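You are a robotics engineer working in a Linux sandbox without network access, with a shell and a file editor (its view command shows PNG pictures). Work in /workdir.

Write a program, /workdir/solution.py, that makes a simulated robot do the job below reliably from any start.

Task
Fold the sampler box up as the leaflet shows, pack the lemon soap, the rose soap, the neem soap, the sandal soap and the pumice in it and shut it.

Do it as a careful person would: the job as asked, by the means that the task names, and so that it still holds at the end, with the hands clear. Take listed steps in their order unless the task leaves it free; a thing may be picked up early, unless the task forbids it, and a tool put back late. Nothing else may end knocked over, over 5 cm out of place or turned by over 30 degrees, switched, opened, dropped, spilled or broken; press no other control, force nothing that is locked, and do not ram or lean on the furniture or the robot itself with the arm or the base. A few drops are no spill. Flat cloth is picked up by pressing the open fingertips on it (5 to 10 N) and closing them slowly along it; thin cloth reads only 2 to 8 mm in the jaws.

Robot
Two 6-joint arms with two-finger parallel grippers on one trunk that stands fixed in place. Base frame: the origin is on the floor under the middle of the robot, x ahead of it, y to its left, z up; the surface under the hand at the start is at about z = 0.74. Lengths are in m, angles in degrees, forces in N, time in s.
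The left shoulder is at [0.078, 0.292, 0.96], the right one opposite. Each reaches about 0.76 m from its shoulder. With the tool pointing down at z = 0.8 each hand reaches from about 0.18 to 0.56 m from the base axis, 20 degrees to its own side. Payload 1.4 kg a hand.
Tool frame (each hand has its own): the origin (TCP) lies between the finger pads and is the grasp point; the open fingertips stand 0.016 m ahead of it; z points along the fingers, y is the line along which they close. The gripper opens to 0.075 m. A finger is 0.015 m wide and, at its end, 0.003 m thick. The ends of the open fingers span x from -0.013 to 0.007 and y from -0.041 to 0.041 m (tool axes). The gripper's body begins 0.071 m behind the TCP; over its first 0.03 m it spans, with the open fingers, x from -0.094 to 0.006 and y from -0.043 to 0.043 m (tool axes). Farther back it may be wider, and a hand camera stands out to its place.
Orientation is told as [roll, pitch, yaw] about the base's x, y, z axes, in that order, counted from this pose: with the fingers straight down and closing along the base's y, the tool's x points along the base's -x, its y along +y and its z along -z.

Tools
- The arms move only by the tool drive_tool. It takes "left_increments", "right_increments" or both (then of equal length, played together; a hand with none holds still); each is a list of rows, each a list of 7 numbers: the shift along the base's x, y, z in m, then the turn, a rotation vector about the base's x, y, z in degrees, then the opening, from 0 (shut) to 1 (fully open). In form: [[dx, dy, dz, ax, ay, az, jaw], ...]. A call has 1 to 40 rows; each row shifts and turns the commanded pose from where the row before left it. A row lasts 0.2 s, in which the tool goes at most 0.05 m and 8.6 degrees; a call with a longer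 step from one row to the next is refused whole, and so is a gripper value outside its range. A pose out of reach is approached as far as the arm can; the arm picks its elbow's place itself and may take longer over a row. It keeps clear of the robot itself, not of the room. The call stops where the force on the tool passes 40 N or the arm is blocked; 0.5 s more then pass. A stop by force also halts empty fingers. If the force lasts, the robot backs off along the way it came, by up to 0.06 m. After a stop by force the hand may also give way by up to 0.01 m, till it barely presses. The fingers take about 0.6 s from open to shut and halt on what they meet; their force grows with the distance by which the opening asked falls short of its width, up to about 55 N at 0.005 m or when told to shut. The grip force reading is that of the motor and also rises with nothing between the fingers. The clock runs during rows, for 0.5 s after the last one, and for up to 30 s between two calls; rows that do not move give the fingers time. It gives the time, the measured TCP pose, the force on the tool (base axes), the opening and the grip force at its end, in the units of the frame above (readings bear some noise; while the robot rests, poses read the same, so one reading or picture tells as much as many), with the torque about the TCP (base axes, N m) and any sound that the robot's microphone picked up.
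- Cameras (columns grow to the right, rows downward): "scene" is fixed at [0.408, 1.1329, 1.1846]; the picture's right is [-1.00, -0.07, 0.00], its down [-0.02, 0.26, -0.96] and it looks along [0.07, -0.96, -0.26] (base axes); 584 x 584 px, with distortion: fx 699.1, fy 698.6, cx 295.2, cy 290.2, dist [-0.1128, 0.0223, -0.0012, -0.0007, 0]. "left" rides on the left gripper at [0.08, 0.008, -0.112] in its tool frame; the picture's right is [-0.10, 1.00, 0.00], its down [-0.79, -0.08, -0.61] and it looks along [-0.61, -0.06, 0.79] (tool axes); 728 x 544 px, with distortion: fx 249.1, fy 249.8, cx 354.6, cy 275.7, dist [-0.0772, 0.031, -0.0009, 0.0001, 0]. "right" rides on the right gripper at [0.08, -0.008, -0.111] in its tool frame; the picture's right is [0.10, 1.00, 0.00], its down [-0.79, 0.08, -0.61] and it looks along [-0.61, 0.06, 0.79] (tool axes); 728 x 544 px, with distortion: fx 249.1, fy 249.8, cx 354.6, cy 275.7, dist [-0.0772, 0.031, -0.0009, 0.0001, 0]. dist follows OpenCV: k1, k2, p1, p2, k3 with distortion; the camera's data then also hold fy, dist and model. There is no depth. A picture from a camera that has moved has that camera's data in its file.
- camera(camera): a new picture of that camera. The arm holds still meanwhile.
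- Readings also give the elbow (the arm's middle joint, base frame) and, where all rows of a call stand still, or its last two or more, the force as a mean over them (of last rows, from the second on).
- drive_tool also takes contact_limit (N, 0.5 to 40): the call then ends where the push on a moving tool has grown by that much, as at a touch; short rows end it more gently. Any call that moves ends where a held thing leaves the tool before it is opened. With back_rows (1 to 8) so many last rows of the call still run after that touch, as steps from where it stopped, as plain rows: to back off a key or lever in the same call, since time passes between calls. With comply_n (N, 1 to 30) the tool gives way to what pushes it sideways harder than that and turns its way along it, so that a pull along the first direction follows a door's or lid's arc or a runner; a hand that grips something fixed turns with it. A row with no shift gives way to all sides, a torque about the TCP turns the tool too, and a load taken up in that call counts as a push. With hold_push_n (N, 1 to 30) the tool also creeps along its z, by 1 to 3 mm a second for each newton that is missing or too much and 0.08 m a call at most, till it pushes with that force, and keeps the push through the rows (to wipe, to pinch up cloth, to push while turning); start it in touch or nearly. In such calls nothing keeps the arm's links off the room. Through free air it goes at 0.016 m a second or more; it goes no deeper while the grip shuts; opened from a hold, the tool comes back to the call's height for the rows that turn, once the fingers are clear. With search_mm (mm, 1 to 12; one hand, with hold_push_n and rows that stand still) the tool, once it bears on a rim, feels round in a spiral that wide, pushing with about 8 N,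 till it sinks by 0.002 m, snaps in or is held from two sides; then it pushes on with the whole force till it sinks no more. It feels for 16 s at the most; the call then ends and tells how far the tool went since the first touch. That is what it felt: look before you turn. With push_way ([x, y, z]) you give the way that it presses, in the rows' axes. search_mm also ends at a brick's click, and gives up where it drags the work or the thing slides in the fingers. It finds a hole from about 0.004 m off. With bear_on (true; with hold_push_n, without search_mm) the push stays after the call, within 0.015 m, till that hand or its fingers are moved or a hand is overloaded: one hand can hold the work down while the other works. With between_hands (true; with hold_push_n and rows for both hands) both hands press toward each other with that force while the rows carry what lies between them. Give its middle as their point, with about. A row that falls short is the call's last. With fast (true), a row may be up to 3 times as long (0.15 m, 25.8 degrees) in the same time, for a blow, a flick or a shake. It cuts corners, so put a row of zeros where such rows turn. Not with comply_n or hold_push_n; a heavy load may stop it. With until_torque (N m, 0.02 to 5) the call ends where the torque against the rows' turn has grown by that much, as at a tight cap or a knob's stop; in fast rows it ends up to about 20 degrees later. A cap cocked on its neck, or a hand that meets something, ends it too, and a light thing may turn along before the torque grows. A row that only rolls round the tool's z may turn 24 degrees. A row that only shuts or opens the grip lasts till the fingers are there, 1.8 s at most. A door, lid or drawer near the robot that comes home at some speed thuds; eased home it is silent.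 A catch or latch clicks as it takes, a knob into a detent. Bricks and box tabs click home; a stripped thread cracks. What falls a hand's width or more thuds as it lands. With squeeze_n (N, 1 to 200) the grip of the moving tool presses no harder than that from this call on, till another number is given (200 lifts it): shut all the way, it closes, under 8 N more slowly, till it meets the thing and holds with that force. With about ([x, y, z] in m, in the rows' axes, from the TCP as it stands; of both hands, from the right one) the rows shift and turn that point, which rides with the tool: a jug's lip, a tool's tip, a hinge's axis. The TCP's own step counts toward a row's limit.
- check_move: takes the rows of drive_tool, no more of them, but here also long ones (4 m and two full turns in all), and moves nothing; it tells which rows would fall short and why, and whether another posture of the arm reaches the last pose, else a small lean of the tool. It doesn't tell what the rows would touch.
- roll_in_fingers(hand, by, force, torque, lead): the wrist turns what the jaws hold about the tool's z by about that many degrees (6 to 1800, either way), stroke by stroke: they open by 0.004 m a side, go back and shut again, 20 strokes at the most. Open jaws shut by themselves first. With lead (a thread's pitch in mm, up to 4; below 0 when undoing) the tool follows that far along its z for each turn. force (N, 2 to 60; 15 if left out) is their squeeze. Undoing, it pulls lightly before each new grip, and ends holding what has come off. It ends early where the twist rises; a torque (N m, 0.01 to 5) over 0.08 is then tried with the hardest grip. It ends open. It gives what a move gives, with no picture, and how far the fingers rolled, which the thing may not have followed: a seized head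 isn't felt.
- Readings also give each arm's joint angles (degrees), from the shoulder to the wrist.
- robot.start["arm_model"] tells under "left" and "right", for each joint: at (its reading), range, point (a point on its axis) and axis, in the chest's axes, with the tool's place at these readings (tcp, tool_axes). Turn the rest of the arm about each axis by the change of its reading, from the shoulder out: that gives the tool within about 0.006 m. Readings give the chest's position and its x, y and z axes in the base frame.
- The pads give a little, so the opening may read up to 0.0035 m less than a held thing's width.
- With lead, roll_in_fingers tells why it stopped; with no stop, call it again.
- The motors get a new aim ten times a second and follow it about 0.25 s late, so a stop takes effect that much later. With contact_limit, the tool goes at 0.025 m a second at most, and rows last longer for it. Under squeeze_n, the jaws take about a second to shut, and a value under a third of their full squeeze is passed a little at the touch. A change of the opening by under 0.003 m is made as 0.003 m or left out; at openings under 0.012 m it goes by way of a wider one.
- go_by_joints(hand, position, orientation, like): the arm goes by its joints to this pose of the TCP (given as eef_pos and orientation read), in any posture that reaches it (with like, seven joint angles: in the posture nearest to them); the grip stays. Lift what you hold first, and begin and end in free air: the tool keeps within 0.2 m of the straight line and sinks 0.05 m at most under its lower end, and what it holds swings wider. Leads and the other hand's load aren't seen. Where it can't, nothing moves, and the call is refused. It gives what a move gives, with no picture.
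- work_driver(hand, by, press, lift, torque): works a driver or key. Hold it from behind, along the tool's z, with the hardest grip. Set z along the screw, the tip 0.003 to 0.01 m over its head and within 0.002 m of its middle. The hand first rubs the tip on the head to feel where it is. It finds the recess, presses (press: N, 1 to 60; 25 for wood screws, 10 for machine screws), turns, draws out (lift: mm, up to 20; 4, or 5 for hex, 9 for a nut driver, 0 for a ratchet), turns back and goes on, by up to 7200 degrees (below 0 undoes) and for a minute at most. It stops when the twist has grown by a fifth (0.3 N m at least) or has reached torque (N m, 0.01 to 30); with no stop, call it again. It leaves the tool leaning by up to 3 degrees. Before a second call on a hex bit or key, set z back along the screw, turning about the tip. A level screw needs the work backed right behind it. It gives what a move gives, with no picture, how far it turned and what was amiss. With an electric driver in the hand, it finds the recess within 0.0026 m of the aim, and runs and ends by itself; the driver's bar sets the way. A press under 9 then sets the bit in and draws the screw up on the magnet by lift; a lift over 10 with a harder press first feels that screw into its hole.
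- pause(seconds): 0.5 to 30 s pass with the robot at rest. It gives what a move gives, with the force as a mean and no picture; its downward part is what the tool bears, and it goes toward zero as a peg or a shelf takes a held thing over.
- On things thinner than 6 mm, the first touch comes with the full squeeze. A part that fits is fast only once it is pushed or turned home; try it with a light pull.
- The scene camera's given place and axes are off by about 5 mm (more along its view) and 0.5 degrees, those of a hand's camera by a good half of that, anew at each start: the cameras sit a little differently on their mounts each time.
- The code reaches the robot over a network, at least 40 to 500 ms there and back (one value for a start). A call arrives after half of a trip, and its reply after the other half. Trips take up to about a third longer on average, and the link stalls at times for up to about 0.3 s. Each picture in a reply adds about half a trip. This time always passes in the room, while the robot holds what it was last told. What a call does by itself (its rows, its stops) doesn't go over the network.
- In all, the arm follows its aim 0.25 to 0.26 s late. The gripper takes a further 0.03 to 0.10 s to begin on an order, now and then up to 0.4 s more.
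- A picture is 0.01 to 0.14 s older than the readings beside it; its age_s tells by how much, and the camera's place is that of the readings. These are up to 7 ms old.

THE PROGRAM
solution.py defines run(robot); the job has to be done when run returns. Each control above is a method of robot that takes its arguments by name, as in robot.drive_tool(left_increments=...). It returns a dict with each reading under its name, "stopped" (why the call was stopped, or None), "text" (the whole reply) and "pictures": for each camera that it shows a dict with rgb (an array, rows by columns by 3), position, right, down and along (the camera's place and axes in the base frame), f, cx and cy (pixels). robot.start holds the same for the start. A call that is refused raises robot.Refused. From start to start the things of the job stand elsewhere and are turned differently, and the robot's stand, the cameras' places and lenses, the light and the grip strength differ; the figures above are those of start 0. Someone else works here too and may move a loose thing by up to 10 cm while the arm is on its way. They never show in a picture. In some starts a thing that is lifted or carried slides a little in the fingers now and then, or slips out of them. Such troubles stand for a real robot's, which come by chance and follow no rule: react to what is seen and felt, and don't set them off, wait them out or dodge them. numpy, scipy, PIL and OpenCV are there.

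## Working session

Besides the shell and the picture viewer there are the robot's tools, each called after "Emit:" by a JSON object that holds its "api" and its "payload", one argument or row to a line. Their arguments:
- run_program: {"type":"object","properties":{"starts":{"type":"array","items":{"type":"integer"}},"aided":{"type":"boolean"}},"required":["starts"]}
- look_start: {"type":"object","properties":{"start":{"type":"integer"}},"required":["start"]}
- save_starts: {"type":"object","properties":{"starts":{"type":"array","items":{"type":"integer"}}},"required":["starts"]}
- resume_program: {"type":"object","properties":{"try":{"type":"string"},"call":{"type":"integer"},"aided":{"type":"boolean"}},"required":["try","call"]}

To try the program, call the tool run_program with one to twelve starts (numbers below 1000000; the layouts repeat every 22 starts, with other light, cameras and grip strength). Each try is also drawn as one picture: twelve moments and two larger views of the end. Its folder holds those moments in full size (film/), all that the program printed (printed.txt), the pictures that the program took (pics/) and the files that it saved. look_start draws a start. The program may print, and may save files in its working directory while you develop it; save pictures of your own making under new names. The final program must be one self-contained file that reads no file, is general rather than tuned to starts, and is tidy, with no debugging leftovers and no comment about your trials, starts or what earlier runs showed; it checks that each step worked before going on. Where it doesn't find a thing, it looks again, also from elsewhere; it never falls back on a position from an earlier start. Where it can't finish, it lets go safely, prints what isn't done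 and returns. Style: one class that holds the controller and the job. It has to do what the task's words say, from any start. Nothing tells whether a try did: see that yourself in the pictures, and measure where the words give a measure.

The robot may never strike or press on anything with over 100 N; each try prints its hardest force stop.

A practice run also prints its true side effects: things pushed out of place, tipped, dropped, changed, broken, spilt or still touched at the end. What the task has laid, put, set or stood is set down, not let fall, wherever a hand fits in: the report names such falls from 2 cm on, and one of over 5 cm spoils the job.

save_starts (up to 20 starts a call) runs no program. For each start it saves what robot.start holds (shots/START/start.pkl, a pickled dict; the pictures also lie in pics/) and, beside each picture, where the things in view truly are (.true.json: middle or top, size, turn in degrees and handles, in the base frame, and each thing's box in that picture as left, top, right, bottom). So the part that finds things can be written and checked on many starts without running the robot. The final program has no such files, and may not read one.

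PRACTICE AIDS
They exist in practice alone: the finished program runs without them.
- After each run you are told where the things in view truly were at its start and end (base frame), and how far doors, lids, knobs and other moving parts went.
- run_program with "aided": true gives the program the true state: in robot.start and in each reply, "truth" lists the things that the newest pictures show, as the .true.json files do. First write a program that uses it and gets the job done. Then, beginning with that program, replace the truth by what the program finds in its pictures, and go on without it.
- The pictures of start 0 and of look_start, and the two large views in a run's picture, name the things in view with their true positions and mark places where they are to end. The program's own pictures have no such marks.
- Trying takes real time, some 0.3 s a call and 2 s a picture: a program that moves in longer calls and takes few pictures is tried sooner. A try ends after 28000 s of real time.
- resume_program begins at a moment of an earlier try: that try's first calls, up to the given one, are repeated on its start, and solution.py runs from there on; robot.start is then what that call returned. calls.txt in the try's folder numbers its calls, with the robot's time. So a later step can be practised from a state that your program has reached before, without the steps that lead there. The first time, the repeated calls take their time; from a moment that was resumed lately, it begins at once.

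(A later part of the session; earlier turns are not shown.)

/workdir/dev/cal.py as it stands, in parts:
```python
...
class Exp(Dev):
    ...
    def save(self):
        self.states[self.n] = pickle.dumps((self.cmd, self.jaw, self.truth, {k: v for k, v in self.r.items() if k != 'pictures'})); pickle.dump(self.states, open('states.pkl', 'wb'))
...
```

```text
truly, parts that move: sampler box left back ear turns from 90 (shut) to 0 (open) degrees: 0 at the start, -58.3 to 155 on the way, 89.4 at the end; sampler box left lid wing turns from 90 (shut) to 0 (open) degrees: 0 at the start, -0.3 to 172 on the way, 99.6 at the end; sampler box left side turns from 90 (shut) to 0 (open) degrees: -0 at the start, -0 to 154.7 on the way, 90.3 at the end; sampler box right lid wing turns from 90 (shut) to 0 (open) degrees: 0 at the start, -0.2 to 172 on the way, 100 at the end; sampler box back wall turns from 90 (shut) to 0 (open) degrees: -0 at the start, -1.4 to 90.5 on the way, 87.4 at the end; sampler box lid turns from 90 (shut) to 0 (open) degrees: -0 at the start, -0 to 92.2 on the way, 92.2 at the end; sampler box right back ear turns from 90 (shut) to 0 (open) degrees: 0 at the start, -40.6 to 154.8 on the way, 89.4 at the end; sampler box lid flap turns from 90 (shut) to 0 (open) degrees: 0 at the start, -0.2 to 104.4 on the way, 87.4 at the end

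start 157: the program ran to its end; ended at 892 s after 454 calls; force stops 0; side effects: none; picture: runs/113_start157/film.png
truly, at the start (base frame, m): sampler box middle [0.401, -0.044, 0.741], turned -90.0 degrees; lemon soap middle [0.463, 0.152, 0.749], turned -16.0 degrees; sampler box inside top [0.403, -0.044, 0.743], turned -90.0 degrees; rose soap middle [0.42, -0.282, 0.749], turned 156.0 degrees; neem soap middle [0.366, 0.163, 0.749], turned -94.0 degrees; sandal soap middle [0.687, -0.238, 0.749], turned 126.0 degrees; pumice middle [0.628, 0.173, 0.749], turned -98.0 degrees; red tray middle [0.402, -0.53, 0.754], turned -90.0 degrees; bristle head middle [0.565, -0.475, 0.758], turned -90.0 degrees; drip dish middle [0.575, -0.58, 0.756], turned -90.0 degrees; sampler box right front ear middle [0.311, -0.151, 0.741], turned to -0.0 degrees (shut 90.0, open 0.0)
truly, at the end (base frame, m): sampler box right side middle [0.36, -0.143, 0.766], turned to 89.9 degrees (shut 90.0, open 0.0); red tray middle [0.402, -0.53, 0.754], turned -90.0 degrees; sampler box left side middle [0.364, 0.02, 0.766], turned to 90.0 degrees (shut 90.0, open 0.0); sampler box right lid wing middle [0.364, -0.136, 0.772], turned to 100.0 degrees (shut 90.0, open 0.0); sampler box left lid wing middle [0.368, 0.012, 0.772], turned to 99.8 degrees (shut 90.0, open 0.0); sampler box left back ear middle [0.425, -0.009, 0.766], turned to 89.4 degrees (shut 90.0, open 0.0); sampler box wall top middle [0.3, -0.06, 0.791], turned to 83.2 degrees (shut 90.0, open 0.0); sampler box lid flap middle [0.309, -0.06, 0.77], turned to 86.9 degrees (shut 90.0, open 0.0); sampler box front wall middle [0.297, -0.06, 0.766], turned to 89.4 degrees (shut 90.0, open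 0.0); sampler box inner wall middle [0.304, -0.06, 0.767], turned to 95.9 degrees (shut 90.0, open 0.0); sampler box lid middle [0.369, -0.062, 0.79], turned to 92.8 degrees (shut 90.0, open 0.0); bristle head middle [0.565, -0.475, 0.758], turned -90.0 degrees; sampler box back wall middle [0.427, -0.063, 0.766], turned to 87.5 degrees (shut 90.0, open 0.0); drain grid middle [0.635, -0.395, 0.748], turned -90.0 degrees; drip dish middle [0.575, -0.58, 0.756], turned -90.0 degrees
truly, parts that move: sampler box right front ear turns from 90 (shut) to 0 (open) degrees: -0 at the start, -62.3 to 152.2 on the way, 89.6 at the end; sampler box left front ear turns from 90 (shut) to 0 (open) degrees: -0 at the start, -56.6 to 151.6 on the way, 89.6 at the end; sampler box left side turns from 90 (shut) to 0 (open) degrees: -0 at the start, -0 to 154.1 on the way, 90 at the end; sampler box left back ear turns from 90 (shut) to 0 (open) degrees: 0 at the start, -56.6 to 152.5 on the way, 89.4 at the end; sampler box wall top turns from 90 (shut) to 0 (open) degrees: -0 at the start, -0 to 97.8 on the way, 83.2 at the end; sampler box inner wall turns from 90 (shut) to 0 (open) degrees: -0 at the start, -0 to 110.3 on the way, 95.9 at the end; sampler box front wall turns from 90 (shut) to 0 (open) degrees: -0 at the start, -0.1 to 90.4 on the way, 89.4 at the end; sampler box left lid wing turns from 90 (shut) to 0 (open) degrees: 0 at the start, 0 to 172 on the way, 99.8 at the end
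Trouble while trying to fold the lid: the box is not to be seen
Trouble while trying to pack the soaps and the pumice: stopped in row 6 (right hand): the held thing left the tool; the commanded pose is now the measured one

start 158: the program ran to its end; ended at 937 s after 423 calls; force stops 0; side effects: none; picture: runs/113_start158/film.png
truly, at the start (base frame, m): sampler box middle [0.455, 0.081, 0.741], turned -98.0 degrees; lemon soap middle [0.325, 0.27, 0.749], turned 145.0 degrees; sampler box inside top [0.456, 0.081, 0.743], turned -98.0 degrees; rose soap middle [0.357, -0.201, 0.749], turned 89.0 degrees; neem soap middle [0.517, 0.283, 0.749], turned 54.0 degrees; sandal soap middle [0.569, -0.116, 0.749], turned -131.0 degrees; pumice middle [0.61, 0.264, 0.749], turned -76.0 degrees; sampler box right front ear middle [0.35, -0.011, 0.741], turned to -0.0 degrees (shut 90.0, open 0.0); sampler box left front ear middle [0.38, 0.199, 0.741], turned to -0.0 degrees (shut 90.0, open 0.0); sampler box inner wall middle [0.312, 0.101, 0.741], turned to -0.0 degrees (shut 90.0, open 0.0); sampler box wall top middle [0.339, 0.097, 0.741], turned to -0.0 degrees (shut 90.0, open 0.0); sampler box front wall middle [0.366, 0.093, 0.741], turned to -0.0 degrees (shut 90.0, open 0.0); sampler box right side middle [0.44, -0.024, 0.741], turned to -0.0 degrees (shut 90.0, open 0.0); sampler box left side middle [0.47, 0.186, 0.741], turned to -0.0 degrees (shut 90.0, open 0.0); sampler box right back ear middle [0.528, -0.036, 0.741], turned to 0.0 degrees (shut 90.0, open 0.0); sampler box left back ear middle [0.557, 0.174, 0.741], turned to 0.0 degrees (shut 90.0, open 0.0)
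truly, at the end (base frame, m): sampler box middle [0.367, 0.054, 0.741], turned -93.0 degrees; rose soap middle [0.391, 0.009, 0.752], turned -4.0 degrees; neem soap middle [0.394, 0.052, 0.752], turned -4.0 degrees; sandal soap middle [0.341, 0.022, 0.752], turned 88.0 degrees; red tray middle [0.402, -0.38, 0.754], turned -90.0 degrees; sampler box left side middle [0.371, 0.135, 0.766], turned to 90.8 degrees (shut 90.0, open 0.0); sampler box right side middle [0.363, -0.028, 0.766], turned to 90.3 degrees (shut 90.0, open 0.0); sampler box left lid wing middle [0.375, 0.127, 0.772], turned to 100.6 degrees (shut 90.0, open 0.0); sampler box right lid wing middle [0.368, -0.02, 0.772], turned to 100.6 degrees (shut 90.0, open 0.0); sampler box wall top middle [0.306, 0.057, 0.791], turned to 83.8 degrees (shut 90.0, open 0.0); sampler box left back ear middle [0.431, 0.104, 0.766], turned to 89.5 degrees (shut 90.0, open 0.0); sampler box front wall middle [0.302, 0.057, 0.766], turned to 89.4 degrees (shut 90.0, open 0.0); sampler box lid flap middle [0.314, 0.056, 0.77], turned to 86.8 degrees (shut 90.0, open 0.0); sampler box inner wall middle [0.31, 0.057, 0.767], turned to 95.4 degrees (shut 90.0, open 0.0); sampler box lid middle [0.374, 0.053, 0.79], turned to 92.9 degrees (shut 90.0, open 0.0); bristle head middle [0.565, -0.325, 0.758], turned -90.0 degrees
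truly, parts that move: sampler box right front ear turns from 90 (shut) to 0 (open) degrees: -0 at the start, -53.7 to 152.6 on the way, 89.6 at the end; sampler box left front ear turns from 90 (shut) to 0 (open) degrees: -0 at the start, -46.4 to 149.8 on the way, 89.6 at the end; sampler box inner wall turns from 90 (shut) to 0 (open) degrees: -0 at the start, -0 to 110.7 on the way, 95.4 at the end; sampler box wall top turns from 90 (shut) to 0 (open) degrees: -0 at the start, -0 to 98.3 on the way, 83.8 at the end; sampler box front wall turns from 90 (shut) to 0 (open) degrees: -0 at the start, -0.1 to 90.5 on the way, 89.4 at the end; sampler box right side turns from 90 (shut) to 0 (open) degrees: -0 at the start, -0 to 153.3 on the way, 90.3 at the end; sampler box left side turns from 90 (shut) to 0 (open) degrees: -0 at the start, -0 to 151.2 on the way, 90.8 at the end; sampler box right back ear turns from 90 (shut) to 0 (open) degrees: 0 at the start, -53.6 to 153 on the way, 89.5 at the end

start 159: the program ran to its end; ended at 797 s after 402 calls; force stops 0; side effects: none; picture: runs/113_start159/film.png
truly, at the start (base frame, m): sampler box middle [0.314, -0.044, 0.741], turned -85.0 degrees; lemon soap middle [0.5, 0.256, 0.749], turned -23.0 degrees; sampler box inside top [0.315, -0.044, 0.743], turned -85.0 degrees; rose soap middle [0.33, -0.234, 0.749], turned -56.0 degrees; neem soap middle [0.275, 0.207, 0.749], turned -58.0 degrees; sandal soap middle [0.569, -0.26, 0.749], turned -25.0 degrees; pumice middle [0.38, 0.165, 0.749], turned -73.0 degrees; sampler box left side middle [0.305, 0.061, 0.741], turned to -0.0 degrees (shut 90.0, open 0.0); sampler box front wall middle [0.225, -0.052, 0.741], turned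 to -0.0 degrees (shut 90.0, open 0.0); sampler box wall top middle [0.197, -0.054, 0.741], turned to -0.0 degrees (shut 90.0, open 0.0); sampler box left back ear middle [0.393, 0.069, 0.741], turned to 0.0 degrees (shut 90.0, open 0.0); sampler box right front ear middle [0.232, -0.158, 0.741], turned to -0.0 degrees (shut 90.0, open 0.0); sampler box right side middle [0.322, -0.15, 0.741], turned to -0.0 degrees (shut 90.0, open 0.0); sampler box inner wall middle [0.169, -0.056, 0.741], turned to -0.0 degrees (shut 90.0, open 0.0); sampler box left front ear middle [0.215, 0.054, 0.741], turned to -0.0 degrees (shut 90.0, open 0.0); sampler box back wall middle [0.403, -0.037, 0.741], turned to -0.0 degrees (shut 90.0, open 0.0)
truly, at the end (base frame, m): red tray middle [0.302, -0.48, 0.754], turned -90.0 degrees; sampler box left side middle [0.357, 0.05, 0.766], turned to 90.0 degrees (shut 90.0, open 0.0); bristle head middle [0.465, -0.425, 0.758], turned -90.0 degrees; sampler box left lid wing middle [0.362, 0.043, 0.771], turned to 99.8 degrees (shut 90.0, open 0.0); sampler box right side middle [0.363, -0.112, 0.766], turned to 90.0 degrees (shut 90.0, open 0.0); drain grid middle [0.535, -0.345, 0.748], turned -90.0 degrees; sampler box left back ear middle [0.419, 0.026, 0.766], turned to 89.4 degrees (shut 90.0, open 0.0); sampler box wall top middle [0.298, -0.034, 0.791], turned to 83.3 degrees (shut 90.0, open 0.0); sampler box inner wall middle [0.302, -0.033, 0.767], turned to 95.8 degrees (shut 90.0, open 0.0); sampler box front wall middle [0.295, -0.034, 0.766], turned to 89.4 degrees (shut 90.0, open 0.0); sampler box lid flap middle [0.307, -0.033, 0.767], turned to 85.6 degrees (shut 90.0, open 0.0); sampler box lid middle [0.367, -0.031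, 0.789], turned to 94.1 degrees (shut 90.0, open 0.0); drip dish middle [0.475, -0.53, 0.756], turned -90.0 degrees; soap chamber middle [0.555, -0.44, 0.759], turned -90.0 degrees; sampler box back wall middle [0.426, -0.028, 0.766], turned to 87.6 degrees (shut 90.0, open 0.0)
truly, parts that move: sampler box left side turns from 90 (shut) to 0 (open) degrees: -0 at the start, -0 to 155.9 on the way, 90 at the end; sampler box front wall turns from 90 (shut) to 0 (open) degrees: -0 at the start, -0 to 90.5 on the way, 89.4 at the end; sampler box wall top turns from 90 (shut) to 0 (open) degrees: -0 at the start, -0 to 97.8 on the way, 83.3 at the end; sampler box left back ear turns from 90 (shut) to 0 (open) degrees: 0 at the start, -59.4 to 152.9 on the way, 89.4 at the end; sampler box right front ear turns from 90 (shut) to 0 (open) degrees: -0 at the start, -61.4 to 152 on the way, 89.6 at the end; sampler box right side turns from 90 (shut) to 0 (open) degrees: -0 at the start, -0 to 155.5 on the way, 90 at the end; sampler box inner wall turns from 90 (shut) to 0 (open) degrees: -0 at the start, -0 to 109.1 on the way, 95.8 at the end; sampler box left front ear turns from 90 (shut) to 0 (open) degrees: -0 at the start, -62.5 to 150.6 on the way, 89.6 at the end

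start 160: the program ran to its end; ended at 904 s after 412 calls; force stops 0; side effects: none; picture: runs/113_start160/film.png
truly, at the start (base frame, m): sampler box middle [0.381, -0.091, 0.741], turned -105.0 degrees; lemon soap middle [0.229, 0.129, 0.749], turned -110.0 degrees; sampler box inside top [0.383, -0.092, 0.743], turned -105.0 degrees; rose soap middle [0.247, -0.261, 0.749], turned 167.0 degrees; neem soap middle [0.298, 0.153, 0.749], turned 119.0 degrees; sandal soap middle [0.389, -0.365, 0.749], turned 97.0 degrees; pumice middle [0.493, 0.126, 0.749], turned -88.0 degrees; sampler box left front ear middle [0.322, 0.035, 0.741], turned to -0.0 degrees (shut 90.0, open 0.0); sampler box inner wall middle [0.241, -0.053, 0.741], turned to 0.0 degrees (shut 90.0, open 0.0); sampler box wall top middle [0.268, -0.06, 0.741], turned to -0.0 degrees (shut 90.0, open 0.0); sampler box front wall middle [0.295, -0.068, 0.741], turned to -0.0 degrees (shut 90.0, open 0.0); sampler box left side middle [0.409, 0.011, 0.741], turned to -0.0 degrees (shut 90.0, open 0.0); sampler box right side middle [0.353, -0.194, 0.741], turned to -0.0 degrees (shut 90.0, open 0.0); sampler box right front ear middle [0.266, -0.17, 0.741], turned to -0.0 degrees (shut 90.0, open 0.0); sampler box right back ear middle [0.438, -0.217, 0.741], turned to 0.0 degrees (shut 90.0, open 0.0); sampler box left back ear middle [0.494, -0.013, 0.741], turned to 0.0 degrees (shut 90.0, open 0.0)
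truly, at the end (base frame, m): red tray middle [0.302, -0.53, 0.754], turned -90.0 degrees; sampler box left side middle [0.345, 0.013, 0.766], turned to 90.0 degrees (shut 90.0, open 0.0); sampler box right side middle [0.355, -0.149, 0.766], turned to 90.5 degrees (shut 90.0, open 0.0); sampler box left lid wing middle [0.349, 0.006, 0.773], turned to 99.8 degrees (shut 90.0, open 0.0); sampler box right lid wing middle [0.358, -0.141, 0.773], turned to 99.7 degrees (shut 90.0, open 0.0); bristle head middle [0.465, -0.475, 0.758], turned -90.0 degrees; sampler box left back ear middle [0.408, -0.01, 0.766], turned to 89.4 degrees (shut 90.0, open 0.0); drain grid middle [0.535, -0.395, 0.748], turned -90.0 degrees; sampler box wall top middle [0.288, -0.072, 0.791], turned to 81.6 degrees (shut 90.0, open 0.0); sampler box lid flap middle [0.297, -0.071, 0.771], turned to 87.3 degrees (shut 90.0, open 0.0); sampler box front wall middle [0.285, -0.072, 0.766], turned to 89.5 degrees (shut 90.0, open 0.0); sampler box inner wall middle [0.292, -0.071, 0.767], turned to 97.5 degrees (shut 90.0, open 0.0); sampler box lid middle [0.357, -0.067, 0.791], turned to 92.3 degrees (shut 90.0, open 0.0); drip dish middle [0.475, -0.58, 0.756], turned -90.0 degrees; soap chamber middle [0.555, -0.49, 0.759], turned -90.0 degrees; sampler box back wall middle [0.415, -0.064, 0.766], turned to 87.4 degrees (shut 90.0, open 0.0)
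truly, parts that move: sampler box left front ear turns from 90 (shut) to 0 (open) degrees: -0 at the start, -58.7 to 151.6 on the way, 89.6 at the end; sampler box inner wall turns from 90 (shut) to 0 (open) degrees: 0 at the start, 0 to 110.9 on the way, 97.5 at the end; sampler box wall top turns from 90 (shut) to 0 (open) degrees: -0 at the start, -0 to 97.6 on the way, 81.6 at the end; sampler box front wall turns from 90 (shut) to 0 (open) degrees: -0 at the start, -0 to 90.5 on the way, 89.5 at the end; sampler box left side turns from 90 (shut) to 0 (open) degrees: -0 at the start, -0 to 154.7 on the way, 90 at the end; sampler box right side turns from 90 (shut) to 0 (open) degrees: -0 at the start, -0 to 155.7 on the way, 90.5 at the end; sampler box right front ear turns from 90 (shut) to 0 (open) degrees: -0 at the start, -62.2 to 157.9 on the way, 89.6 at the end; sampler box right back ear turns from 90 (shut) to 0 (open) degrees: 0 at the start, -59.6 to 154 on the way, 89.5 at the end

start 161: the program ran to its end; ended at 933 s after 443 calls; force stops 0; side effects: none; picture: runs/113_start161/film.png
truly, at the start (base frame, m): sampler box middle [0.395, -0.022, 0.741], turned -103.0 degrees; lemon soap middle [0.366, 0.201, 0.749], turned -100.0 degrees; sampler box inside top [0.397, -0.022, 0.743], turned -103.0 degrees; rose soap middle [0.594, -0.285, 0.749], turned -19.0 degrees; neem soap middle [0.275, 0.199, 0.749], turned -76.0 degrees; sandal soap middle [0.308, -0.264, 0.749], turned -115.0 degrees; pumice middle [0.59, 0.183, 0.749], turned -101.0 degrees; sampler box right front ear middle [0.283, -0.104, 0.741], turned to -0.0 degrees (shut 90.0, open 0.0); sampler box right side middle [0.371, -0.125, 0.741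], turned to -0.0 degrees (shut 90.0, open 0.0); sampler box front wall middle [0.308, -0.001, 0.741], turned to -0.0 degrees (shut 90.0, open 0.0); sampler box left front ear middle [0.332, 0.102, 0.741], turned to -0.0 degrees (shut 90.0, open 0.0); sampler box wall top middle [0.281, 0.005, 0.741], turned to -0.0 degrees (shut 90.0, open 0.0); sampler box inner wall middle [0.254, 0.012, 0.741], turned to 0.0 degrees (shut 90.0, open 0.0); sampler box right back ear middle [0.457, -0.145, 0.741], turned to 0.0 degrees (shut 90.0, open 0.0); sampler box left side middle [0.42, 0.082, 0.741], turned to -0.0 degrees (shut 90.0, open 0.0); sampler box back wall middle [0.482, -0.042, 0.741], turned to -0.0 degrees (shut 90.0, open 0.0)
truly, at the end (base frame, m): sampler box middle [0.425, -0.068, 0.741], turned -100.0 degrees; red tray middle [0.352, -0.53, 0.754], turned -90.0 degrees; sampler box right side middle [0.41, -0.148, 0.766], turned to 89.6 degrees (shut 90.0, open 0.0); sampler box left side middle [0.44, 0.013, 0.766], turned to 89.3 degrees (shut 90.0, open 0.0); bristle head middle [0.515, -0.475, 0.758], turned -90.0 degrees; sampler box left lid wing middle [0.442, 0.004, 0.772], turned to 100.0 degrees (shut 90.0, open 0.0); sampler box wall top middle [0.364, -0.056, 0.791], turned to 84.1 degrees (shut 90.0, open 0.0); sampler box front wall middle [0.361, -0.056, 0.766], turned to 89.4 degrees (shut 90.0, open 0.0); sampler box inner wall middle [0.368, -0.057, 0.767], turned to 95.0 degrees (shut 90.0, open 0.0); sampler box lid flap middle [0.372, -0.058, 0.769], turned to 86.7 degrees (shut 90.0, open 0.0); drain grid middle [0.585, -0.395, 0.748], turned -90.0 degrees; sampler box lid middle [0.432, -0.069, 0.79], turned to 93.0 degrees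 (shut 90.0, open 0.0); sampler box left back ear middle [0.495, -0.025, 0.766], turned to 89.4 degrees (shut 90.0, open 0.0); drip dish middle [0.525, -0.58, 0.756], turned -90.0 degrees; sampler box back wall middle [0.489, -0.079, 0.766], turned to 87.5 degrees (shut 90.0, open 0.0)
truly, parts that move: sampler box right front ear turns from 90 (shut) to 0 (open) degrees: -0 at the start, -60.7 to 151.3 on the way, 89.6 at the end; sampler box right side turns from 90 (shut) to 0 (open) degrees: -0 at the start, -0 to 155.3 on the way, 89.6 at the end; sampler box front wall turns from 90 (shut) to 0 (open) degrees: -0 at the start, -0 to 90.5 on the way, 89.4 at the end; sampler box left front ear turns from 90 (shut) to 0 (open) degrees: -0 at the start, -50.9 to 149.7 on the way, 89.6 at the end; sampler box wall top turns from 90 (shut) to 0 (open) degrees: -0 at the start, -0 to 97.9 on the way, 84.1 at the end; sampler box inner wall turns from 90 (shut) to 0 (open) degrees: 0 at the start, 0 to 106.6 on the way, 95 at the end; sampler box right back ear turns from 90 (shut) to 0 (open) degrees: 0 at the start, -59.2 to 155.1 on the way, 89.4 at the end; sampler box left side turns from 90 (shut) to 0 (open) degrees: -0 at the start, -0 to 152.5 on the way, 89.3 at the end

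start 162: the program ran to its end; ended at 802 s after 411 calls; force stops 0; side effects: none; picture: runs/113_start162/film.png
truly, at the start (base frame, m): sampler box middle [0.45, 0.046, 0.741], turned -65.0 degrees; lemon soap middle [0.341, 0.297, 0.749], turned -92.0 degrees; sampler box inside top [0.451, 0.047, 0.743], turned -65.0 degrees; rose soap middle [0.458, -0.2, 0.749], turned -68.0 degrees; neem soap middle [0.516, 0.28, 0.749], turned -5.0 degrees; sandal soap middle [0.362, -0.239, 0.749], turned -76.0 degrees; pumice middle [0.412, 0.247, 0.749], turned 156.0 degrees; sampler box inner wall middle [0.319, -0.015, 0.741], turned to -0.0 degrees (shut 90.0, open 0.0); sampler box left side middle [0.405, 0.142, 0.741], turned to -0.0 degrees (shut 90.0, open 0.0); sampler box wall top middle [0.344, -0.003, 0.741], turned to -0.0 degrees (shut 90.0, open 0.0); sampler box left front ear middle [0.323, 0.104, 0.741], turned to -0.0 degrees (shut 90.0, open 0.0); sampler box front wall middle [0.369, 0.008, 0.741], turned to -0.0 degrees (shut 90.0, open 0.0); sampler box left back ear middle [0.485, 0.18, 0.741], turned to 0.0 degrees (shut 90.0, open 0.0); sampler box right front ear middle [0.413, -0.088, 0.741], turned to -0.0 degrees (shut 90.0, open 0.0); sampler box back wall middle [0.531, 0.084, 0.741], turned to -0.0 degrees (shut 90.0, open 0.0); sampler box left lid wing middle [0.569, 0.207, 0.741], turned to 0.0 degrees (shut 90.0, open 0.0)
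truly, at the end (base frame, m): sampler box middle [0.376, 0.038, 0.741], turned -91.0 degrees; rose soap middle [0.403, -0.006, 0.752], turned -1.0 degrees; neem soap middle [0.402, 0.038, 0.752], turned -1.0 degrees; pumice middle [0.352, 0.006, 0.752], turned 90.0 degrees; sampler box left side middle [0.377, 0.119, 0.766], turned to 90.8 degrees (shut 90.0, open 0.0); red tray middle [0.402, -0.43, 0.754], turned -90.0 degrees; sampler box right side middle [0.376, -0.044, 0.766], turned to 89.4 degrees (shut 90.0, open 0.0); sampler box left lid wing middle [0.382, 0.112, 0.772], turned to 100.2 degrees (shut 90.0, open 0.0); sampler box right lid wing middle [0.38, -0.036, 0.772], turned to 99.7 degrees (shut 90.0, open 0.0); sampler box wall top middle [0.315, 0.038, 0.791], turned to 85.1 degrees (shut 90.0, open 0.0); sampler box left back ear middle [0.438, 0.091, 0.766], turned to 89.5 degrees (shut 90.0, open 0.0); sampler box front wall middle [0.312, 0.038, 0.766], turned to 89.4 degrees (shut 90.0, open 0.0); sampler box lid flap middle [0.323, 0.038, 0.768], turned to 86.3 degrees (shut 90.0, open 0.0); sampler box inner wall middle [0.319, 0.038, 0.767], turned to 94.1 degrees (shut 90.0, open 0.0); sampler box lid middle [0.384, 0.038, 0.789], turned to 93.4 degrees (shut 90.0, open 0.0); bristle head middle [0.565, -0.375, 0.758], turned -90.0 degrees
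truly, parts that move: sampler box inner wall turns from 90 (shut) to 0 (open) degrees: -0 at the start, -0.3 to 111.3 on the way, 94.1 at the end; sampler box left side turns from 90 (shut) to 0 (open) degrees: -0 at the start, -0 to 152.9 on the way, 90.8 at the end; sampler box wall top turns from 90 (shut) to 0 (open) degrees: -0 at the start, -0.6 to 97.7 on the way, 85.1 at the end; sampler box left front ear turns from 90 (shut) to 0 (open) degrees: -0 at the start, -52.4 to 150.4 on the way, 89.6 at the end; sampler box front wall turns from 90 (shut) to 0 (open) degrees: -0 at the start, -0.1 to 90.2 on the way, 89.4 at the end; sampler box left back ear turns from 90 (shut) to 0 (open) degrees: 0 at the start, -52.3 to 154 on the way, 89.5 at the end; sampler box right front ear turns from 90 (shut) to 0 (open) degrees: -0 at the start, -62.5 to 154.3 on the way, 89.6 at the end; sampler box back wall turns from 90 (shut) to 0 (open) degrees: -0 at the start, -0.7 to 90.5 on the way, 87.5 at the end

start 163: the program ran to its end; ended at 789 s after 417 calls; force stops 0; side effects: none; picture: runs/113_start163/film.png
truly, at the start (base frame, m): sampler box middle [0.461, 0.059, 0.741], turned -95.0 degrees; lemon soap middle [0.531, 0.232, 0.749], turned 36.0 degrees; sampler box inside top [0.463, 0.059, 0.743], turned -95.0 degrees; rose soap middle [0.309, -0.189, 0.749], turned 97.0 degrees; neem soap middle [0.312, 0.238, 0.749], turned 130.0 degrees; sandal soap middle [0.453, -0.141, 0.749], turned -3.0 degrees; pumice middle [0.403, 0.251, 0.749], turned 19.0 degrees; sampler box left front ear middle [0.38, 0.173, 0.741], turned to -0.0 degrees (shut 90.0, open 0.0); sampler box right front ear middle [0.362, -0.039, 0.741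], turned to -0.0 degrees (shut 90.0, open 0.0); sampler box inner wall middle [0.317, 0.072, 0.741], turned to -0.0 degrees (shut 90.0, open 0.0); sampler box wall top middle [0.345, 0.069, 0.741], turned to -0.0 degrees (shut 90.0, open 0.0); sampler box front wall middle [0.372, 0.067, 0.741], turned to -0.0 degrees (shut 90.0, open 0.0); sampler box left side middle [0.471, 0.165, 0.741], turned to -0.0 degrees (shut 90.0, open 0.0); sampler box right side middle [0.452, -0.047, 0.741], turned to -0.0 degrees (shut 90.0, open 0.0); sampler box left back ear middle [0.559, 0.157, 0.741], turned to 0.0 degrees (shut 90.0, open 0.0); sampler box back wall middle [0.55, 0.052, 0.741], turned to -0.0 degrees (shut 90.0, open 0.0)
truly, at the end (base frame, m): sampler box middle [0.35, 0.04, 0.741], turned -91.0 degrees; rose soap middle [0.374, -0.005, 0.752], turned 177.0 degrees; neem soap middle [0.374, 0.038, 0.752], turned 178.0 degrees; sandal soap middle [0.326, 0.074, 0.752], turned -92.0 degrees; pumice middle [0.321, 0.007, 0.752], turned 89.0 degrees; red tray middle [0.352, -0.43, 0.754], turned -90.0 degrees; sampler box left side middle [0.352, 0.121, 0.766], turned to 90.5 degrees (shut 90.0, open 0.0); sampler box left lid wing middle [0.356, 0.113, 0.774], turned to 99.7 degrees (shut 90.0, open 0.0); sampler box right side middle [0.348, -0.042, 0.766], turned to 89.9 degrees (shut 90.0, open 0.0); sampler box right lid wing middle [0.352, -0.034, 0.774], turned to 99.9 degrees (shut 90.0, open 0.0); sampler box left back ear middle [0.413, 0.092, 0.766], turned to 89.5 degrees (shut 90.0, open 0.0); bristle head middle [0.515, -0.375, 0.758], turned -90.0 degrees; sampler box wall top middle [0.288, 0.041, 0.791], turned to 80.4 degrees (shut 90.0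, open 0.0); sampler box lid flap middle [0.297, 0.041, 0.772], turned to 87.8 degrees (shut 90.0, open 0.0); sampler box inner wall middle [0.292, 0.041, 0.767], turned to 98.7 degrees (shut 90.0, open 0.0); sampler box front wall middle [0.285, 0.041, 0.766], turned to 89.5 degrees (shut 90.0, open 0.0)
truly, parts that move: sampler box left front ear turns from 90 (shut) to 0 (open) degrees: -0 at the start, -61.2 to 151.4 on the way, 89.6 at the end; sampler box right front ear turns from 90 (shut) to 0 (open) degrees: -0 at the start, -49.3 to 149.9 on the way, 89.6 at the end; sampler box inner wall turns from 90 (shut) to 0 (open) degrees: -0 at the start, -0 to 111 on the way, 98.7 at the end; sampler box wall top turns from 90 (shut) to 0 (open) degrees: -0 at the start, -0 to 97.6 on the way, 80.4 at the end; sampler box front wall turns from 90 (shut) to 0 (open) degrees: -0 at the start, -0 to 90.2 on the way, 89.5 at the end; sampler box left side turns from 90 (shut) to 0 (open) degrees: -0 at the start, -0 to 155.4 on the way, 90.5 at the end; sampler box right side turns from 90 (shut) to 0 (open) degrees: -0 at the start, -0 to 152.1 on the way, 89.9 at the end; sampler box left back ear turns from 90 (shut) to 0 (open) degrees: 0 at the start, -58.3 to 154.6 on the way, 89.5 at the end

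start 164: the program ran to its end; ended at 854 s after 418 calls; force stops 0; side effects: none; picture: runs/113_start164/film.png
truly, at the start (base frame, m): sampler box middle [0.379, 0.016, 0.741], turned -103.0 degrees; lemon soap middle [0.287, 0.25, 0.749], turned 61.0 degrees; sampler box inside top [0.381, 0.016, 0.743], turned -103.0 degrees; rose soap middle [0.273, -0.173, 0.749], turned -158.0 degrees; neem soap middle [0.361, 0.209, 0.749], turned -17.0 degrees; sandal soap middle [0.454, -0.177, 0.749], turned 165.0 degrees; pumice middle [0.465, 0.212, 0.749], turned -132.0 degrees; sampler box right front ear middle [0.268, -0.068, 0.741], turned to -0.0 degrees (shut 90.0, open 0.0); sampler box right side middle [0.356, -0.088, 0.741], turned to -0.0 degrees (shut 90.0, open 0.0); sampler box front wall middle [0.292, 0.035, 0.741], turned to -0.0 degrees (shut 90.0, open 0.0); sampler box wall top middle [0.265, 0.041, 0.741], turned to -0.0 degrees (shut 90.0, open 0.0); sampler box inner wall middle [0.238, 0.047, 0.741], turned to -0.0 degrees (shut 90.0, open 0.0); sampler box left front ear middle [0.314, 0.139, 0.741], turned to -0.0 degrees (shut 90.0, open 0.0); sampler box right back ear middle [0.442, -0.107, 0.741], turned to 0.0 degrees (shut 90.0, open 0.0); sampler box left side middle [0.402, 0.12, 0.741], turned to -0.0 degrees (shut 90.0, open 0.0); sampler box back wall middle [0.466, -0.004, 0.741], turned to -0.0 degrees (shut 90.0, open 0.0)
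truly, at the end (base frame, m): sampler box middle [0.353, 0.015, 0.741], turned -94.0 degrees; rose soap middle [0.377, 0.013, 0.752], turned -4.0 degrees; neem soap middle [0.378, -0.029, 0.752], turned -3.0 degrees; pumice middle [0.328, -0.017, 0.752], turned -93.0 degrees; red tray middle [0.352, -0.43, 0.754], turned -90.0 degrees; sampler box right side middle [0.348, -0.067, 0.766], turned to 90.2 degrees (shut 90.0, open 0.0); sampler box left side middle [0.359, 0.096, 0.766], turned to 90.6 degrees (shut 90.0, open 0.0); sampler box right lid wing middle [0.353, -0.059, 0.772], turned to 99.9 degrees (shut 90.0, open 0.0); sampler box left lid wing middle [0.363, 0.088, 0.772], turned to 99.9 degrees (shut 90.0, open 0.0); bristle head middle [0.515, -0.375, 0.758], turned -90.0 degrees; sampler box wall top middle [0.292, 0.019, 0.791], turned to 80.7 degrees (shut 90.0, open 0.0); sampler box left back ear middle [0.418, 0.064, 0.766], turned to 89.5 degrees (shut 90.0, open 0.0); sampler box lid flap middle [0.3, 0.018, 0.77], turned to 86.9 degrees (shut 90.0, open 0.0); sampler box front wall middle [0.289, 0.019, 0.766], turned to 89.5 degrees (shut 90.0, open 0.0); sampler box inner wall middle [0.296, 0.018, 0.767], turned to 98.3 degrees (shut 90.0, open 0.0); sampler box lid middle [0.36, 0.014, 0.79], turned to 92.7 degrees (shut 90.0, open 0.0)
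truly, parts that move: sampler box right front ear turns from 90 (shut) to 0 (open) degrees: -0 at the start, -62.1 to 149.9 on the way, 89.6 at the end; sampler box right side turns from 90 (shut) to 0 (open) degrees: -0 at the start, -0 to 155.7 on the way, 90.2 at the end; sampler box front wall turns from 90 (shut) to 0 (open) degrees: -0 at the start, -0 to 89.9 on the way, 89.5 at the end; sampler box wall top turns from 90 (shut) to 0 (open) degrees: -0 at the start, -0 to 97.5 on the way, 80.7 at the end; sampler box inner wall turns from 90 (shut) to 0 (open) degrees: -0 at the start, -0 to 109.3 on the way, 98.3 at the end; sampler box left front ear turns from 90 (shut) to 0 (open) degrees: -0 at the start, -62.8 to 152.1 on the way, 89.6 at the end; sampler box right back ear turns from 90 (shut) to 0 (open) degrees: 0 at the start, -59.7 to 153.4 on the way, 89.4 at the end; sampler box left side turns from 90 (shut) to 0 (open) degrees: -0 at the start, -0 to 155.9 on the way, 90.6 at the end

start 165: the program ran to its end; ended at 959 s after 511 calls; force stops 0; side effects: none; picture: runs/113_start165/film.png
truly, at the start (base frame, m): sampler box middle [0.367, -0.115, 0.741], turned 95.0 degrees; lemon soap middle [0.282, 0.071, 0.749], turned -44.0 degrees; sampler box inside top [0.366, -0.115, 0.743], turned 95.0 degrees; rose soap middle [0.293, -0.31, 0.749], turned 9.0 degrees; neem soap middle [0.266, 0.172, 0.749], turned 139.0 degrees; sandal soap middle [0.22, -0.306, 0.749], turned 170.0 degrees; pumice middle [0.379, 0.141, 0.749], turned -151.0 degrees; sampler box right back ear middle [0.269, -0.017, 0.741], turned to 0.0 degrees (shut 90.0, open 0.0); sampler box right side middle [0.358, -0.009, 0.741],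 turned to -0.0 degrees (shut 90.0, open 0.0); sampler box left back ear middle [0.288, -0.228, 0.741], turned to 0.0 degrees (shut 90.0, open 0.0); sampler box right lid wing middle [0.183, -0.036, 0.741], turned to 0.0 degrees (shut 90.0, open 0.0); sampler box left side middle [0.377, -0.221, 0.741], turned to -0.0 degrees (shut 90.0, open 0.0); sampler box left lid wing middle [0.2, -0.226, 0.741], turned to 0.0 degrees (shut 90.0, open 0.0); sampler box back wall middle [0.278, -0.123, 0.741], turned to -0.0 degrees (shut 90.0, open 0.0); sampler box right front ear middle [0.448, -0.001, 0.741], turned to -0.0 degrees (shut 90.0, open 0.0); sampler box left front ear middle [0.467, -0.212, 0.741], turned to -0.0 degrees (shut 90.0, open 0.0)
truly, at the end (base frame, m): red tray middle [0.302, -0.53, 0.754], turned -90.0 degrees; sampler box left side middle [0.348, 0.023, 0.766], turned to 90.1 degrees (shut 90.0, open 0.0); sampler box left lid wing middle [0.352, 0.015, 0.773], turned to 99.6 degrees (shut 90.0, open 0.0); sampler box right side middle [0.351, -0.14, 0.766], turned to 90.8 degrees (shut 90.0, open 0.0); bristle head middle [0.465, -0.475, 0.758], turned -90.0 degrees; sampler box right lid wing middle [0.355, -0.133, 0.773], turned to 99.7 degrees (shut 90.0, open 0.0); sampler box left back ear middle [0.41, -0.004, 0.766], turned to 89.4 degrees (shut 90.0, open 0.0); drain grid middle [0.535, -0.395, 0.748], turned -90.0 degrees; sampler box wall top middle [0.288, -0.06, 0.791], turned to 80.7 degrees (shut 90.0, open 0.0); sampler box lid flap middle [0.296, -0.06, 0.771], turned to 87.3 degrees (shut 90.0, open 0.0); sampler box lid middle [0.356, -0.059, 0.791], turned to 92.2 degrees (shut 90.0, open 0.0); sampler box inner wall middle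 [0.291, -0.06, 0.767], turned to 98.3 degrees (shut 90.0, open 0.0); sampler box front wall middle [0.284, -0.06, 0.766], turned to 89.5 degrees (shut 90.0, open 0.0); sampler box back wall middle [0.415, -0.058, 0.766], turned to 87.4 degrees (shut 90.0, open 0.0); soap chamber middle [0.555, -0.49, 0.759], turned -90.0 degrees
truly, parts that move: sampler box right back ear turns from 90 (shut) to 0 (open) degrees: 0 at the start, -60.3 to 154.2 on the way, 89.5 at the end; sampler box right side turns from 90 (shut) to 0 (open) degrees: -0 at the start, -0 to 156.5 on the way, 90.8 at the end; sampler box left back ear turns from 90 (shut) to 0 (open) degrees: 0 at the start, -56.6 to 155.9 on the way, 89.4 at the end; sampler box right lid wing turns from 90 (shut) to 0 (open) degrees: 0 at the start, 0 to 172 on the way, 99.7 at the end; sampler box left side turns from 90 (shut) to 0 (open) degrees: -0 at the start, -0 to 155.3 on the way, 90.1 at the end; sampler box left lid wing turns from 90 (shut) to 0 (open) degrees: 0 at the start, -0.1 to 172 on the way, 99.6 at the end; sampler box back wall turns from 90 (shut) to 0 (open) degrees: -0 at the start, -1 to 90.6 on the way, 87.4 at the end; sampler box right front ear turns from 90 (shut) to 0 (open) degrees: -0 at the start, -64.6 to 160.1 on the way, 89.6 at the end
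```

View /workdir/runs/113_start154/film.png

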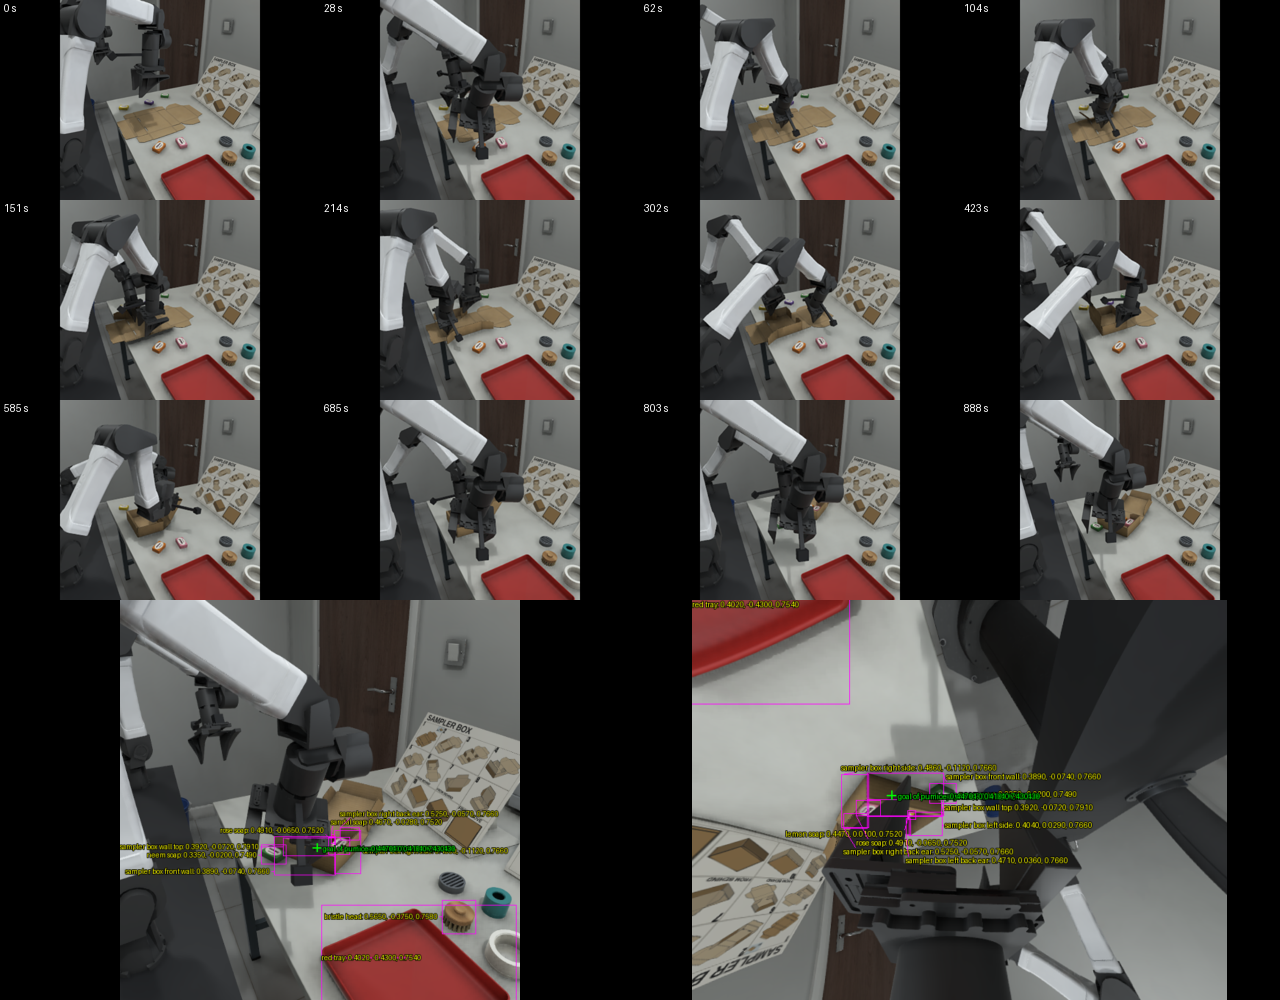

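```bash
cd /workdir; sed -n 330,450p runs/113_start154/calls.txt | cut -c1-170; ls runs/113_start154/pics | tail -50 | tr '\n' ' '
```

```text
330 647.4 s camera
331 650.2 s drive_tool
332 650.3 s camera
333 651.7 s drive_tool
334 652.9 s drive_tool
335 654.9 s drive_tool
336 655.9 s drive_tool
337 658.8 s drive_tool
338 658.8 s camera
339 659.9 s drive_tool
340 661.1 s drive_tool
341 662.3 s drive_tool
342 664.1 s drive_tool
343 664.2 s camera
344 668.9 s drive_tool
345 673.3 s drive_tool
346 673.4 s camera
347 674.7 s drive_tool
348 675.9 s drive_tool
349 677.9 s drive_tool
350 678.9 s drive_tool
351 681.4 s drive_tool
352 681.4 s camera
353 682.5 s drive_tool
354 683.8 s drive_tool
355 685.0 s drive_tool
356 686.9 s drive_tool
357 687.0 s camera
358 690.7 s drive_tool
359 690.8 s camera
360 692.1 s drive_tool
361 693.3 s drive_tool
362 699.4 s drive_tool
363 700.8 s drive_tool
364 705.7 s drive_tool
365 708.1 s drive_tool
366 708.1 s camera
367 712.9 s drive_tool
368 715.3 s drive_tool
369 715.4 s camera
370 719.9 s drive_tool
371 722.3 s drive_tool
372 722.4 s camera
373 726.6 s drive_tool
374 728.8 s drive_tool
375 728.9 s camera
376 737.9 s drive_tool
377 738.0 s camera
378 739.3 s drive_tool
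379 740.5 s drive_tool
380 746.1 s drive_tool
381 747.5 s drive_tool
382 752.1 s drive_tool
383 754.5 s drive_tool
384 754.6 s camera
385 759.4 s drive_tool
386 761.9 s drive_tool
387 761.9 s camera
388 766.1 s drive_tool
389 768.6 s drive_tool
390 768.6 s camera
391 772.7 s drive_tool
392 774.9 s drive_tool
393 775.0 s camera
394 779.9 s drive_tool
395 779.9 s camera
396 781.3 s drive_tool
397 782.5 s drive_tool
398 787.1 s drive_tool
399 788.3 s drive_tool
400 788.4 s camera
401 792.7 s drive_tool
402 792.8 s camera
403 794.1 s drive_tool
404 795.3 s drive_tool
405 797.3 s drive_tool
406 798.5 s drive_tool
407 802.8 s drive_tool
408 804.4 s drive_tool
409 808.6 s drive_tool
410 811.2 s drive_tool
411 811.3 s camera
412 816.2 s drive_tool
413 818.6 s drive_tool
414 818.7 s camera
415 823.0 s drive_tool
416 825.5 s drive_tool
417 825.8 s camera
418 829.5 s drive_tool
419 831.7 s drive_tool
420 831.8 s camera
421 833.0 s camera
422 836.8 s drive_tool
423 836.9 s camera
424 838.5 s drive_tool
425 841.5 s drive_tool
426 841.6 s camera
427 845.8 s drive_tool
428 848.9 s drive_tool
429 850.3 s drive_tool
430 851.5 s drive_tool
431 854.9 s drive_tool
432 855.0 s camera
433 857.5 s drive_tool
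434 863.9 s drive_tool
435 865.3 s drive_tool
436 867.9 s drive_tool
437 869.1 s drive_tool
438 871.5 s drive_tool
439 871.6 s camera
440 875.5 s drive_tool
441 877.7 s drive_tool
442 878.9 s drive_tool
443 881.4 s drive_tool
444 881.4 s camera
445 885.4 s drive_tool
446 887.6 s drive_tool
399_left.json 399_left.png 405_left.json 405_left.png 407_left.json 407_left.png 414_right.json 414_right.png 417_left.json 417_left.png 421_right.json 421_right.png 424_left.json 424_left.png 426_left.json 426_left.png 433_right.json 433_right.png 437_left.json 437_left.png 440_right.json 440_right.png 443_left.json 443_left.png 445_left.json 445_left.png 450_left.json 450_left.png 452_left.json 452_left.png 462_right.json 462_right.png 465_left.json 465_left.png 468_right.json 468_right.png 471_left.json 471_left.png 472_scene.json 472_scene.png 474_left.json 474_left.png 477_left.json 477_left.png 483_left.json 483_left.png 490_left.json 490_left.png 496_left.json 496_left.png 
```

```bash
cd /workdir && python3 - <<'E'
from PIL import Image, ImageDraw
import glob,os
fs=sorted(glob.glob('runs/113_start154/pics/*.png'))
fs=[f for f in fs if 424<=int(os.path.basename(f)[:3])][:18]
W,H=485,362
for part,sub in enumerate((fs[:9],fs[9:])):
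    im=Image.new('RGB',(W*3,H*3))
    for i,f in enumerate(sub):
        p=Image.open(f).convert('RGB')
        p=p.crop((100,60,628,454)).resize((W,H)) if 'scene' not in f else p.resize((H,H))
        ImageDraw.Draw(p).text((4,4),os.path.basename(f),fill='yellow'); im.paste(p,(i%3*W,i//3*H))
    im.save(f'v/{"ab"[part]}.png')
E
```

```text
(no output)
```

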